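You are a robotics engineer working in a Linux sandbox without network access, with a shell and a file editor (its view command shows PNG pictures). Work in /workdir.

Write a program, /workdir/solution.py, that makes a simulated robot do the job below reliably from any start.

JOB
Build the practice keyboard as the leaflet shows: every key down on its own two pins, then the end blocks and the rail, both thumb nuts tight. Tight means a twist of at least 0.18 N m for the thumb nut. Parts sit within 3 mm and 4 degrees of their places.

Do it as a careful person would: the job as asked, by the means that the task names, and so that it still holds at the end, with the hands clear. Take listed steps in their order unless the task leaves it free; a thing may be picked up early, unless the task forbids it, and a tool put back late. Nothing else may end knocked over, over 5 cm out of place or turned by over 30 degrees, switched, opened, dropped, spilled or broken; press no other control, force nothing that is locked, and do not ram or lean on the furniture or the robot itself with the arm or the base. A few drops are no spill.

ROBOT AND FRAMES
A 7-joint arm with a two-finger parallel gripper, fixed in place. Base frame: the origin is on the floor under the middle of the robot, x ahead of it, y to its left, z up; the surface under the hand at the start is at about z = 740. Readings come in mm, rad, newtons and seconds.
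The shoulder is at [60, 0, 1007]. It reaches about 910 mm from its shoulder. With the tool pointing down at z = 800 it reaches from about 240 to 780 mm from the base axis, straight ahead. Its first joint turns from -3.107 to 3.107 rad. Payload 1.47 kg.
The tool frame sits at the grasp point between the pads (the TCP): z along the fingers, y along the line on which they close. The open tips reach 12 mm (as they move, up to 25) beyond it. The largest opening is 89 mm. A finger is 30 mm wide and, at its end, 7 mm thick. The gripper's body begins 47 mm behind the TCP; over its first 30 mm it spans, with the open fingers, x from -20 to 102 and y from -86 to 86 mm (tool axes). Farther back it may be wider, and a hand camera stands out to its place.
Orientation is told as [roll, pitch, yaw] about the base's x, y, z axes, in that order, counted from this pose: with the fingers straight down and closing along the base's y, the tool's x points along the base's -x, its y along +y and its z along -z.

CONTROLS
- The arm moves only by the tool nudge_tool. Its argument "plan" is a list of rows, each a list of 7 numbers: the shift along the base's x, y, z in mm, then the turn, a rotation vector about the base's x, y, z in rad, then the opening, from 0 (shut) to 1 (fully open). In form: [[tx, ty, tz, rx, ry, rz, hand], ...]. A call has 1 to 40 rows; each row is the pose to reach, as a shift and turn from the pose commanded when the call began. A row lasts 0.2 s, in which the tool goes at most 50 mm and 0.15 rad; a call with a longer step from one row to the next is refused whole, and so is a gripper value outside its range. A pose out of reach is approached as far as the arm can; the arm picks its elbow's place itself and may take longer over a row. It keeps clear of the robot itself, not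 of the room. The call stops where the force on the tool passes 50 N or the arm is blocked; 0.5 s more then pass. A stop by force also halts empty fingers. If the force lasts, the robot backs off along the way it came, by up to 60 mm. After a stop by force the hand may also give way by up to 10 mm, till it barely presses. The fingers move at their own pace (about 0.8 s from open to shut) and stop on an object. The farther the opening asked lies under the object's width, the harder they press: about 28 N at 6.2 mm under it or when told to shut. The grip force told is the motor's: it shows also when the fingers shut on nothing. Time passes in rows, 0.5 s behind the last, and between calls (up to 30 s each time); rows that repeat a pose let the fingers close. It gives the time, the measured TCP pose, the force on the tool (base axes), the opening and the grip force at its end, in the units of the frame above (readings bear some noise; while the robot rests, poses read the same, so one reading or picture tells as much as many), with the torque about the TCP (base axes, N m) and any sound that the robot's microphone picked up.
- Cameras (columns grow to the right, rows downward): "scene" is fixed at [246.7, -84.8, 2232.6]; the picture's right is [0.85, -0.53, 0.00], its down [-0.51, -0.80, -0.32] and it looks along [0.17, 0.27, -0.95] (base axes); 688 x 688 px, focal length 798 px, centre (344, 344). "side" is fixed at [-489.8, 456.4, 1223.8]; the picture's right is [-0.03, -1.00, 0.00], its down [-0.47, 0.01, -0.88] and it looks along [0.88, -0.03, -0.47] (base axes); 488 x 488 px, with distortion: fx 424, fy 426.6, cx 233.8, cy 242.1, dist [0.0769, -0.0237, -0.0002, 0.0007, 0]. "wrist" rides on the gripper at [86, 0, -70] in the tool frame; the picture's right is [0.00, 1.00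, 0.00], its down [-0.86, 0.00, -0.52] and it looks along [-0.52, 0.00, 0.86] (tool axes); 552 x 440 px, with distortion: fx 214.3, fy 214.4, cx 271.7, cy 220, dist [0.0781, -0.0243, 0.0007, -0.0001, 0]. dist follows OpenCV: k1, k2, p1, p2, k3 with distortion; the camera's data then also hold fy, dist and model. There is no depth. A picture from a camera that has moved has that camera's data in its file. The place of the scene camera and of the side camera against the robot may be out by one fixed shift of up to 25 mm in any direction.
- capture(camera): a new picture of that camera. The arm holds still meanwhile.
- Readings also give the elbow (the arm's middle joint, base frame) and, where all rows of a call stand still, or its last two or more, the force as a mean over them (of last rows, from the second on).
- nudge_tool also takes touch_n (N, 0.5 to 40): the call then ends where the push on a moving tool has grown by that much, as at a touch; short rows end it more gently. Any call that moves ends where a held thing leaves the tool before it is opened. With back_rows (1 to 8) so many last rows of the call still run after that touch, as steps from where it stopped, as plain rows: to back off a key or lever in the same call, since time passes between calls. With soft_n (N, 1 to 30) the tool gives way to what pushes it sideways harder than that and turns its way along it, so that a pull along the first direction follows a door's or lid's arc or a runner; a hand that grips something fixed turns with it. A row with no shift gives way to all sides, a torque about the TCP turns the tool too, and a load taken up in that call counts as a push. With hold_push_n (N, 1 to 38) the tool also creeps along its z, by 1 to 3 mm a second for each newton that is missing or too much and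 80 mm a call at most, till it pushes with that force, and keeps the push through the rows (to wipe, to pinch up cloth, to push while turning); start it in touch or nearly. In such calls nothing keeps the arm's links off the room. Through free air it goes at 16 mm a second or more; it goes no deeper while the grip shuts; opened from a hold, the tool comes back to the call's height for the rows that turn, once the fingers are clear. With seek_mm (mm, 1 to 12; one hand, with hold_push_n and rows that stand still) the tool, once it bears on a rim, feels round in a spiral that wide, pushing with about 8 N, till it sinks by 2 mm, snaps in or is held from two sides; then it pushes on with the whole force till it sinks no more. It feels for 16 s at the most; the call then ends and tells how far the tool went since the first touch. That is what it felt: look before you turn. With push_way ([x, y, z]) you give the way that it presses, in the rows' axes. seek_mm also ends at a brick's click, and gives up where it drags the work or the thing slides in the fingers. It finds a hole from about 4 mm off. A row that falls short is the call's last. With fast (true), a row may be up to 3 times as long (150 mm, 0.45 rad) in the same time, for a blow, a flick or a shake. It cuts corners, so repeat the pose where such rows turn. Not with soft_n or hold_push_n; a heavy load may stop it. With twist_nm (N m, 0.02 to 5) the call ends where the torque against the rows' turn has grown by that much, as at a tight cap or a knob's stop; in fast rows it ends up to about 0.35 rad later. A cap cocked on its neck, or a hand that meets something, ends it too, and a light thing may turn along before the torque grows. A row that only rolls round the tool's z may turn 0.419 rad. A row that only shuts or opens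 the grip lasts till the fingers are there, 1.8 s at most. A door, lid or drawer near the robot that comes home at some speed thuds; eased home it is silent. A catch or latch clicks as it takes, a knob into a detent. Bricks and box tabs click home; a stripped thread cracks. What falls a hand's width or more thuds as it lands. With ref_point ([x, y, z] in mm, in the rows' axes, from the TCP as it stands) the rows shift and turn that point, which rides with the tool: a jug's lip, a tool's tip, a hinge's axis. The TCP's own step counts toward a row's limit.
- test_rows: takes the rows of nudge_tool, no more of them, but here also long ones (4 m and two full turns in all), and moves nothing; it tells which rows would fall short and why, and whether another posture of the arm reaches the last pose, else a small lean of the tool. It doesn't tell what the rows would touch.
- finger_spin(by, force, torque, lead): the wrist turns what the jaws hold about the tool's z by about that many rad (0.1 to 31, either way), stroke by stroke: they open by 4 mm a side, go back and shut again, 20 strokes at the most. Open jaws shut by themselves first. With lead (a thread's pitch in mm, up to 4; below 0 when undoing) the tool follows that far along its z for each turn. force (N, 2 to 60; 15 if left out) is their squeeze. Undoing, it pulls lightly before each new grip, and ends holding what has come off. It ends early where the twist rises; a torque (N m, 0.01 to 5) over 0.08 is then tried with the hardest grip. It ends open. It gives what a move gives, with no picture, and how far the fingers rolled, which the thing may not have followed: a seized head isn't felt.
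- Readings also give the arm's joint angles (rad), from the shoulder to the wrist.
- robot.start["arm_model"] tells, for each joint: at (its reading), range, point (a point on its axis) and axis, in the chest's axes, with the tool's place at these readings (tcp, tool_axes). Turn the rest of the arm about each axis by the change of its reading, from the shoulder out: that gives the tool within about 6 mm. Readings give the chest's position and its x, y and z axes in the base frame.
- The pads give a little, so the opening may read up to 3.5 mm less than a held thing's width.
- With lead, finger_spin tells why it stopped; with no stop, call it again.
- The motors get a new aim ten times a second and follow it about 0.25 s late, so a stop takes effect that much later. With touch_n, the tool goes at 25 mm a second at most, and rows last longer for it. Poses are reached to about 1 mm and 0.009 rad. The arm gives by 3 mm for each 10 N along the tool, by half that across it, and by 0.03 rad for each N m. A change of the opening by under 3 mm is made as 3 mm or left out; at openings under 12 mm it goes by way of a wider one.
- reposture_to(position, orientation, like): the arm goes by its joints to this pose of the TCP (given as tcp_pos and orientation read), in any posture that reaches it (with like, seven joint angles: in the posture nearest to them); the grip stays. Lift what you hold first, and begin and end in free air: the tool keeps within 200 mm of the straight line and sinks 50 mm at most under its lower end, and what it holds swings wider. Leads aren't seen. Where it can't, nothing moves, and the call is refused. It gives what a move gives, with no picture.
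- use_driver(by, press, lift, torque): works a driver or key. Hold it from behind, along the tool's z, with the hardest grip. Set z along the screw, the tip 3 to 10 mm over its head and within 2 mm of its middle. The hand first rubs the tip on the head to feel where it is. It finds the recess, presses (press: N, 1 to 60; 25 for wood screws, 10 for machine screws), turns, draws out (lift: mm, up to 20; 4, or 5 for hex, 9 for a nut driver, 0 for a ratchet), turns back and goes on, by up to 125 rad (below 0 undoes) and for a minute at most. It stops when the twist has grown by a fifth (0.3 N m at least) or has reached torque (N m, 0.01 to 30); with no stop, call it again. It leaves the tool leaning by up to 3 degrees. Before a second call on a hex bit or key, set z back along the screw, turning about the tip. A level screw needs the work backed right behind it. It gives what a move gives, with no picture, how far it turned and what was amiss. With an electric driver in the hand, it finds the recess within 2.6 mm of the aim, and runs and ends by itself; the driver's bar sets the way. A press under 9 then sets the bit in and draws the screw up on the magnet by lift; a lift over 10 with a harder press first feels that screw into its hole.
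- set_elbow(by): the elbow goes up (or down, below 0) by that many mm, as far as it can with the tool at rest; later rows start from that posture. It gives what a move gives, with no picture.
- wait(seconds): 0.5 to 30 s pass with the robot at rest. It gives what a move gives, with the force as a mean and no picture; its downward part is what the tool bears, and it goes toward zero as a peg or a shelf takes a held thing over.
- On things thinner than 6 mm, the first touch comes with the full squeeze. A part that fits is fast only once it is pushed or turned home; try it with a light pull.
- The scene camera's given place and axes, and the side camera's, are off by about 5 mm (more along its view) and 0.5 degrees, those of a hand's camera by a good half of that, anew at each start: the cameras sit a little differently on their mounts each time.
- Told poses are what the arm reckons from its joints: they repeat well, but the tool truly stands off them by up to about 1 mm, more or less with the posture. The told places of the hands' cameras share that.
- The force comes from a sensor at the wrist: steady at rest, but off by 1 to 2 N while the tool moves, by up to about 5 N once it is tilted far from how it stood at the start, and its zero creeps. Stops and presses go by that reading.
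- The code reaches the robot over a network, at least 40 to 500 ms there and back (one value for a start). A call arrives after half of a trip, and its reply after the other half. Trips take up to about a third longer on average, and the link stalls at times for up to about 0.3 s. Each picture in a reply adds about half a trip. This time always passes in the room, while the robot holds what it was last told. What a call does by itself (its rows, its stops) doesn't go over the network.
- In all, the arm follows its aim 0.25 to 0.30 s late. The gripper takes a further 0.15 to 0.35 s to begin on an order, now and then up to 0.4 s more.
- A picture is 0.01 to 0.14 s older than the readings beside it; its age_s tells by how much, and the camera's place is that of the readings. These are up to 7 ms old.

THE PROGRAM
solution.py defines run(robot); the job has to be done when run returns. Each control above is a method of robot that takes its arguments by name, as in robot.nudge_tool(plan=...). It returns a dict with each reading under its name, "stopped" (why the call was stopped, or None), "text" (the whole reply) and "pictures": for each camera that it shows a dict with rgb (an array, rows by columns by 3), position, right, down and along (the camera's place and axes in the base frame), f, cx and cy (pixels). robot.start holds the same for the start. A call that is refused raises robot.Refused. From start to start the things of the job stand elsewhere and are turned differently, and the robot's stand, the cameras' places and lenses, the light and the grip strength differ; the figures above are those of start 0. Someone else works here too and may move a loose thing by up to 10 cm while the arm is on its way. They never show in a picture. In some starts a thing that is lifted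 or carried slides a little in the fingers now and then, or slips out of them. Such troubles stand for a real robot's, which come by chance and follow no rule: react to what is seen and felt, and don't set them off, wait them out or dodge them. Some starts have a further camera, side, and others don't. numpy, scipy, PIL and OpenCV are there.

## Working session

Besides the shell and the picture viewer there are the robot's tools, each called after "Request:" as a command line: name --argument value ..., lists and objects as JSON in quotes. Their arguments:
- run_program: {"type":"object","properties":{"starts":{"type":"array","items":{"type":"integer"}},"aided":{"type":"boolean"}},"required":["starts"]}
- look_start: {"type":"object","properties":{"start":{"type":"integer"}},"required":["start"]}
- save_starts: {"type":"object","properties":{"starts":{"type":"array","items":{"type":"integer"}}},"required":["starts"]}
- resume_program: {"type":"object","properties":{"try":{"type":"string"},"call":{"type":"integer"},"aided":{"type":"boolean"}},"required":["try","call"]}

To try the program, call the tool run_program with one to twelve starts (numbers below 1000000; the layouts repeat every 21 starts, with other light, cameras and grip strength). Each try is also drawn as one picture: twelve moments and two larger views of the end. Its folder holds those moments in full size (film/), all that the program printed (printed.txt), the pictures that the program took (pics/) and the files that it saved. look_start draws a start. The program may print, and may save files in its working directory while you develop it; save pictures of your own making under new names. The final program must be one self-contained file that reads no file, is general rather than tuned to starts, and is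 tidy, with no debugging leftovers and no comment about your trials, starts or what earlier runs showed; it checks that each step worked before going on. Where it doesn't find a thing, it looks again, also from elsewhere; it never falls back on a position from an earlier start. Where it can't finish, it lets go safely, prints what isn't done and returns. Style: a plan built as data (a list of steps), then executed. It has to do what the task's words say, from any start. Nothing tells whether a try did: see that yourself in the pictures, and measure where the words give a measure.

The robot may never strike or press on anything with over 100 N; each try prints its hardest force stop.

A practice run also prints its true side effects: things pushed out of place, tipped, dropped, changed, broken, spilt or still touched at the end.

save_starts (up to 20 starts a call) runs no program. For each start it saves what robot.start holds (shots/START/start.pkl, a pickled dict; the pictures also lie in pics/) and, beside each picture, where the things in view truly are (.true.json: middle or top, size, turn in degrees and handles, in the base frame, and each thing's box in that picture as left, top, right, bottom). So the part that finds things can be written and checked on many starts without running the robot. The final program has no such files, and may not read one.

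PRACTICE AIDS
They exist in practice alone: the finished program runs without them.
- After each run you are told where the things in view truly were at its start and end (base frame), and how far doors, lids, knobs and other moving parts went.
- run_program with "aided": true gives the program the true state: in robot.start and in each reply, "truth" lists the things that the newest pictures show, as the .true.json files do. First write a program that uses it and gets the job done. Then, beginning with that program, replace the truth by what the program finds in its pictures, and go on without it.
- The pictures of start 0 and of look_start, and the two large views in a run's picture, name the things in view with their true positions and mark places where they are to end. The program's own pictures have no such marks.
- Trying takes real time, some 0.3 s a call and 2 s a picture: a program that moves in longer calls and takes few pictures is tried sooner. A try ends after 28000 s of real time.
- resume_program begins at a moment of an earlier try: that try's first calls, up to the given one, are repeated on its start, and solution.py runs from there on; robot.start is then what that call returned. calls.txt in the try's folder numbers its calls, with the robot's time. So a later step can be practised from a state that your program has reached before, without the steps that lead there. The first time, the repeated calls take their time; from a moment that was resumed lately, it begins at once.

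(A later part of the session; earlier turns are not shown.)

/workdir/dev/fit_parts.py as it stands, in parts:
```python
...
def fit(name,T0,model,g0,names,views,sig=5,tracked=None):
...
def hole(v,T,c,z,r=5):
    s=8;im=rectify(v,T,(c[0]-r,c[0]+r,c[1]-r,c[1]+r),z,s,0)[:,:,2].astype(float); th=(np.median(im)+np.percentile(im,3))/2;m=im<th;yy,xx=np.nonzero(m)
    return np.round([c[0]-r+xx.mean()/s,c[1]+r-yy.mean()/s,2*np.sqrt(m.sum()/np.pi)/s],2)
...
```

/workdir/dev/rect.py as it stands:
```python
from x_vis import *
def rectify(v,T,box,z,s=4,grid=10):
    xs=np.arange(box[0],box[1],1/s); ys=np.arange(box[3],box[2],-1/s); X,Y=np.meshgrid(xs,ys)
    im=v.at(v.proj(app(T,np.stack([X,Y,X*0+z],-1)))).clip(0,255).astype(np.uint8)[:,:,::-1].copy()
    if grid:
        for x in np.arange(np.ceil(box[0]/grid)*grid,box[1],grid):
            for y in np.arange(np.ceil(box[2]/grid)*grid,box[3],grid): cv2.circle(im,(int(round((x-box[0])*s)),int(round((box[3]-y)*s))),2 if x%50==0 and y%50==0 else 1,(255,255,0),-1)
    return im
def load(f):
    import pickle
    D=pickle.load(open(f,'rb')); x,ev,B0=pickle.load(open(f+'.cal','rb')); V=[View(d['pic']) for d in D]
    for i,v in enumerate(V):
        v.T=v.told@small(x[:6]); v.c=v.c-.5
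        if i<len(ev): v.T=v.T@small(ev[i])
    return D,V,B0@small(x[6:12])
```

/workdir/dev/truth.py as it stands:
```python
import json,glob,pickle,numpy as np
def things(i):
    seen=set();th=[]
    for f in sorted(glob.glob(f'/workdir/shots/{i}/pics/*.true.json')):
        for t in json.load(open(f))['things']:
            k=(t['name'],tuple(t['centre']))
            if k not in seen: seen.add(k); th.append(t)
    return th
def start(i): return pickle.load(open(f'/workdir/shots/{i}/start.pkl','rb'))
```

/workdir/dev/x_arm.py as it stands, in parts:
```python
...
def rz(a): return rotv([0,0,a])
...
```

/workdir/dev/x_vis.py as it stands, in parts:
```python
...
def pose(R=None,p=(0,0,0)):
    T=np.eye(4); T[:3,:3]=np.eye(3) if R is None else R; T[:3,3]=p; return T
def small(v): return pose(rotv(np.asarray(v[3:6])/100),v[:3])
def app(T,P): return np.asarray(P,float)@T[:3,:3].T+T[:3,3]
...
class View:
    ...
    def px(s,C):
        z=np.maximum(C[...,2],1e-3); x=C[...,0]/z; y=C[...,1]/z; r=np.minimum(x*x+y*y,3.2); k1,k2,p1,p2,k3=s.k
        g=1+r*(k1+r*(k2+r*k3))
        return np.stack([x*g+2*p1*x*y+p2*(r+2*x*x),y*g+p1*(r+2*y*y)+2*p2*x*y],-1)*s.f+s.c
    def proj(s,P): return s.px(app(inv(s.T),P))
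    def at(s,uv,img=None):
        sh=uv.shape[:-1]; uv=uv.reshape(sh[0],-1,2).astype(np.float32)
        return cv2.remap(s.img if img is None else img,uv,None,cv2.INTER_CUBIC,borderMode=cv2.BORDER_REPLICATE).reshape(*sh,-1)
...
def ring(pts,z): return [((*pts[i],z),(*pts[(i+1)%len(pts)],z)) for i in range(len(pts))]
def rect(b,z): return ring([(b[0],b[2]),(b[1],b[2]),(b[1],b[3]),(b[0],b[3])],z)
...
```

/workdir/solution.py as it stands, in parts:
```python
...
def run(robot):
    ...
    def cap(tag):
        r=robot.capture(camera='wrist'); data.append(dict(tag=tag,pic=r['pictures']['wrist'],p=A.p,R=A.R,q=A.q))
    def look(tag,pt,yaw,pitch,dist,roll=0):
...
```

View /workdir/pics/m.png

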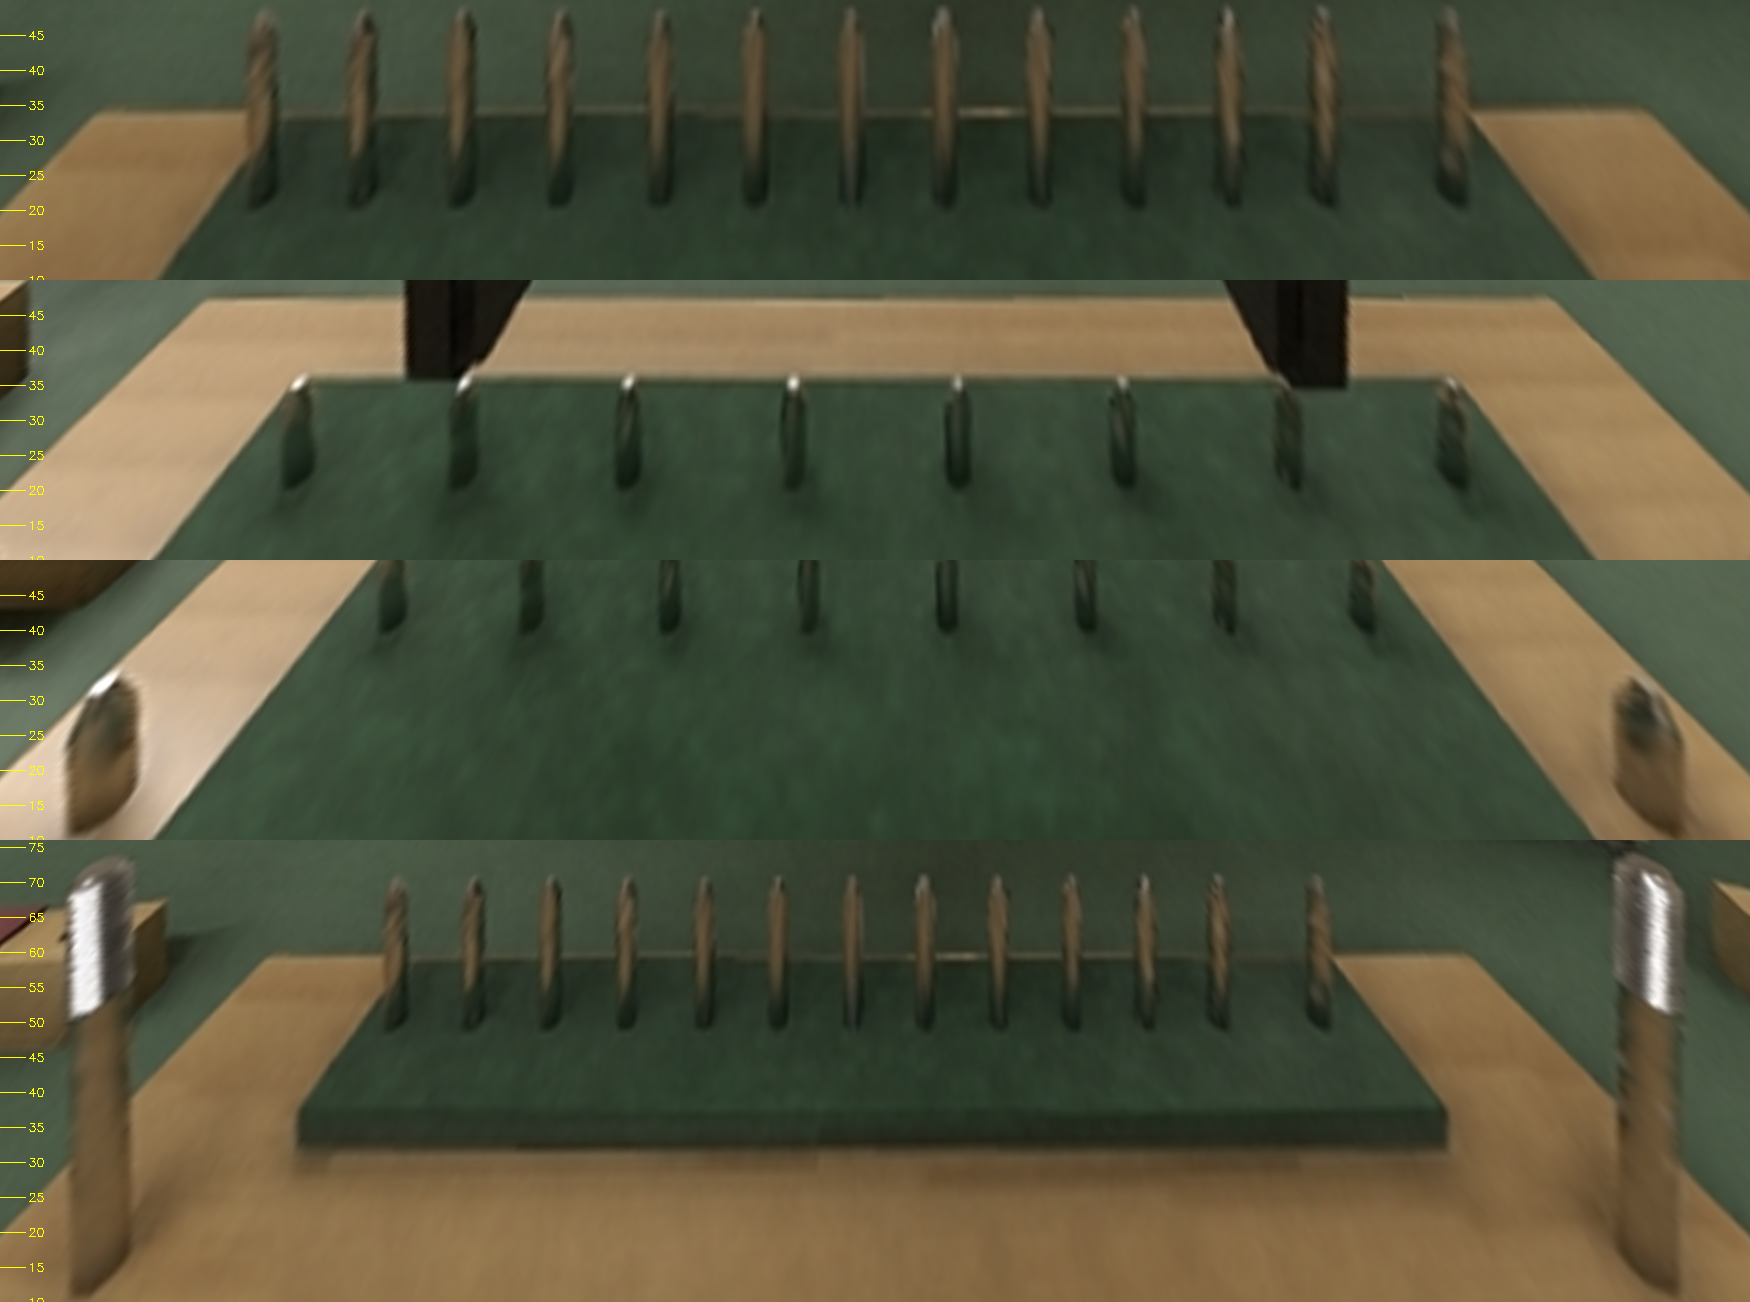

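View /workdir/pics/z.png

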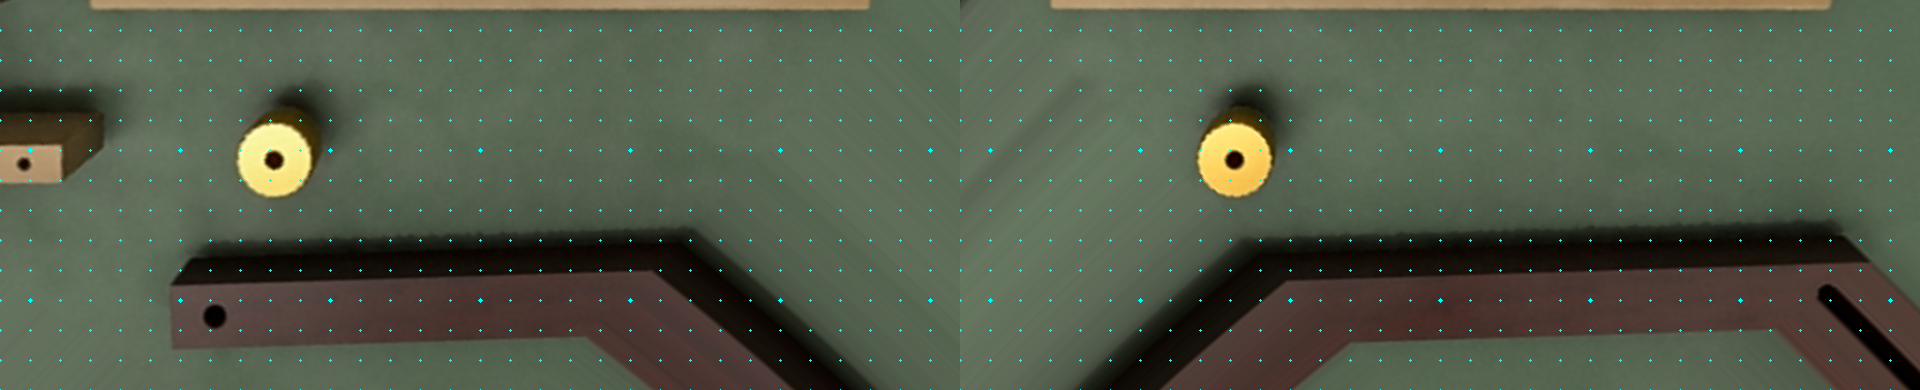

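```bash
cd /workdir
python3 - <<'E'
import sys; sys.path.insert(0,'/workdir/dev')
from rect import *
from fit_parts import *
D,V,B=load('dev/d16.pkl'); B[2,3]=740
def rail(g):
    w,L,H=g; return [(-w,w,-L,L,0,H)],rect((-w,w,-L,L),H)+rect((-w,w,-L,L),0)
T,g=fit('rail',B@pose(rz(np.radians(91.8)),[22,-202,0]),rail,np.array([11,125,14.]),'w L H',V)
for i in (7,11,17): print(hole(V[i],T,(0,110),g[2],7),hole(V[i],T,(0,-110),g[2],7))
def nut(g):
    r,H,r0=g; a=np.arange(24)*np.pi/12; c=np.c_[np.cos(a),np.sin(a)]
    return [(-r*.7,r*.7,-r*.7,r*.7,0,H)],ring(c*r,H)+ring(c*r0,H)
T,g=fit('nut',B@pose(None,[-68.5,-153,0]),nut,np.array([12.3,14,3]),'r H r0',V);print()
import json
from truth import *
for i,uv in ((0,[(285,114),(512,183),(466,313),(268,249)]),(4,[(271,26),(531,102),(472,252),(258,184)])):
    v=View(start(i)['pictures']['scene']);uv=np.array(uv,float)
    def res(x):
        P=np.array([[-x[3],x[4],x[5]],[x[3],x[4],x[5]],[x[3],0,0],[-x[3],0,0]]);return (v.proj(app(pose(rz(x[2]),[x[0],x[1],740]),P))-uv).ravel()
    r=least_squares(res,[600,450,-.8,190,200,150]);print(r.x.round(2),r.fun.round(1))
E
cat > dev/colors.py <<'E'
import sys; sys.path.insert(0,'/workdir/dev')
from x_vis import *
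from truth import *
import itertools
def trueview(i,cam):
    v=View(start(i)['pictures'][cam]); th=[t for t in json.load(open(f'/workdir/shots/{i}/pics/000_{cam}.true.json'))['things'] if 'box' in t]
    h,w=v.rgb.shape[:2]; th=[t for t in th if min(t['box'])>2 and t['box'][2]<w-3 and t['box'][3]<h-3 and t['name']!='key bed']
    if cam=='wrist':
        M=np.array([[0,-.8559,-.5172],[1,0,0],[0,-.5172,.8559]]); v.told[:3,3]=start(i)['tcp_pos']+v.told[:3,:3]@M.T@[86.25,0,-70]
    C=[app(pose(rz(np.radians(t['yaw'])),t['centre']),np.array(list(itertools.product((-.5,.5),repeat=3)))*t['size']) for t in th]
    def res(x):
        v.T=v.told@small(x); r=[]
        for t,c in zip(th,C):
            uv=v.proj(c); r+=list((uv.min(0)+uv.max(0))/2-(np.array(t['box'][:2])+t['box'][2:])/2)
        return np.r_[r,x/[15,15,15,1,1,1]]
    x=least_squares(res,np.zeros(6),loss='soft_l1').x; res(x); return v,th,x
def feats(v):
    L=np.log(cv2.GaussianBlur(v.img,(0,0),.6)+6); F=np.dstack([L[...,0]-L[...,1],L[...,2]-L[...,1],L[...,1]])
    g=(F[...,0]<-.1)&(F[...,1]<-.1)&(F[...,2]>3.8); ref=np.median(F[g],0); return F-ref,ref
if __name__=='__main__':
  S={}
  TC={'red':-5,'ora':0,'yel':5,'gre':-5,'blu':-1.7,'pur':1.7,'pin':5,'wid':0}
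  for cam in('scene','wrist'):
    S={};X=[];refs=[]
    for i in range(40):
        v,th,x=trueview(i,cam);X.append(x);F,ref=feats(v);refs.append(ref)
        for t in th:
            T=pose(rz(np.radians(t['yaw'])),[*t['centre'][:2],740]);n=t['name'][:3]
            if cam=='wrist' and np.linalg.norm(T[:3,3]-v.T[:3,3])>480: continue
            if n in TC: P=dict(ivory=[TC[n],0,20],red=[TC[n],58,20],wood=[TC[n],76,20],table=[30,0,0]);P['dot_'+n]=[5.5,-73,20]
            elif n=='bla': P=dict(black=[0,-20,31],red=[0,32,20])
            else: P=dict(maho=[0,0,31])
            for k,p in P.items(): S.setdefault(k,[]).append(v.at(v.proj(app(T,[[p]])),F)[0,0])
        if cam=='scene':
            t=things(i)[0];T=pose(rz(np.radians(t['yaw'])),[*t['centre'][:2],740])
            for k,p in dict(felt=[0,-45,22],bedwood=[0,30,14]).items(): S.setdefault(k,[]).append(v.at(v.proj(app(T,[[p]])),F)[0,0])
    print(cam,'camerr',np.std(X,0).round(1),np.abs(X).max(0).round(1),'ref',np.percentile(refs,[0,50,100],axis=0).T.round(2).tolist())
    for k,s in S.items():
        if not k.startswith('dot'): print(' ',k,len(s),np.percentile(s,[12,50,88],axis=0).T.round(2).tolist())
E
python3 dev/colors.py
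```

```text
rail 5 [-1.2  1.6  0.4] {'w': 10.9, 'L': 124.74, 'H': 11.89} [-3.0000e-02  1.1015e+02  7.5700e+00] [  -3.41 -106.52    4.94]
[ -1.14 111.82   3.91] [   2.24 -113.66    8.42]
[ -0.46 110.19   6.93] [  -2.45 -112.15    5.38]
nut 8 [0.  0.1 6.7] {'r': 12.18, 'H': 14.49, 'r0': 3.2} 
[622.05 428.25  -0.9  211.7  151.29 262.32] [ 0.   0.1  0.3 -0.  -0.3 -0.1 -0.   0. ]
[558.33 584.6   -0.97 212.91 153.61 255.97] [ 0.1 -0.3  0.   0.3 -0.  -0.4 -0.2  0.4]
scene camerr [11.2 11.3  8.2  0.5  0.5  0.5] [23.2 33.3 31.2  1.7  1.   1.3] ref [[-0.22, -0.15, -0.1], [-0.32, -0.27, -0.2], [4.48, 4.63, 4.87]]
  ivory 318 [[0.2, 0.22, 0.23], [0.11, 0.13, 0.16], [0.49, 0.63, 0.74]]
  red 515 [[0.68, 1.08, 1.12], [0.17, 0.22, 0.25], [-1.04, -0.89, -0.63]]
  wood 318 [[0.27, 0.36, 0.39], [-0.18, -0.14, 0.0], [0.17, 0.31, 0.57]]
  table 318 [[-0.0, 0.01, 0.11], [-0.01, 0.01, 0.04], [-0.29, -0.03, 0.23]]
  black 197 [[0.19, 0.22, 0.26], [0.07, 0.14, 0.19], [-1.3, -1.06, -0.55]]
  maho 80 [[0.49, 0.6, 0.67], [-0.0, 0.06, 0.12], [-1.07, -0.87, -0.49]]
  felt 40 [[-0.19, -0.17, 0.2], [-0.13, -0.11, 0.2], [-0.35, -0.25, 0.72]]
  bedwood 40 [[0.26, 0.37, 0.4], [-0.2, -0.18, 0.07], [0.14, 0.26, 0.39]]
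wrist camerr [2.9 3.3 4.5 0.6 0.6 0.6] [ 6.6 11.   9.2  2.3  2.   1.3] ref [[-0.26, -0.15, -0.11], [-0.34, -0.26, -0.2], [4.49, 4.71, 4.98]]
  ivory 79 [[0.2, 0.22, 0.23], [0.12, 0.13, 0.15], [0.52, 0.6, 0.66]]
  red 134 [[0.89, 1.03, 1.11], [0.18, 0.22, 0.24], [-0.95, -0.85, -0.71]]
  wood 79 [[0.33, 0.38, 0.4], [-0.18, -0.15, -0.1], [0.16, 0.26, 0.39]]
  table 79 [[-0.01, 0.01, 0.03], [-0.02, -0.0, 0.02], [-0.28, -0.1, 0.02]]
  black 55 [[0.18, 0.22, 0.25], [0.06, 0.11, 0.18], [-1.21, -1.05, -0.83]]
  maho 5 [[0.59, 0.63, 0.66], [0.05, 0.05, 0.09], [-0.92, -0.89, -0.77]]
```

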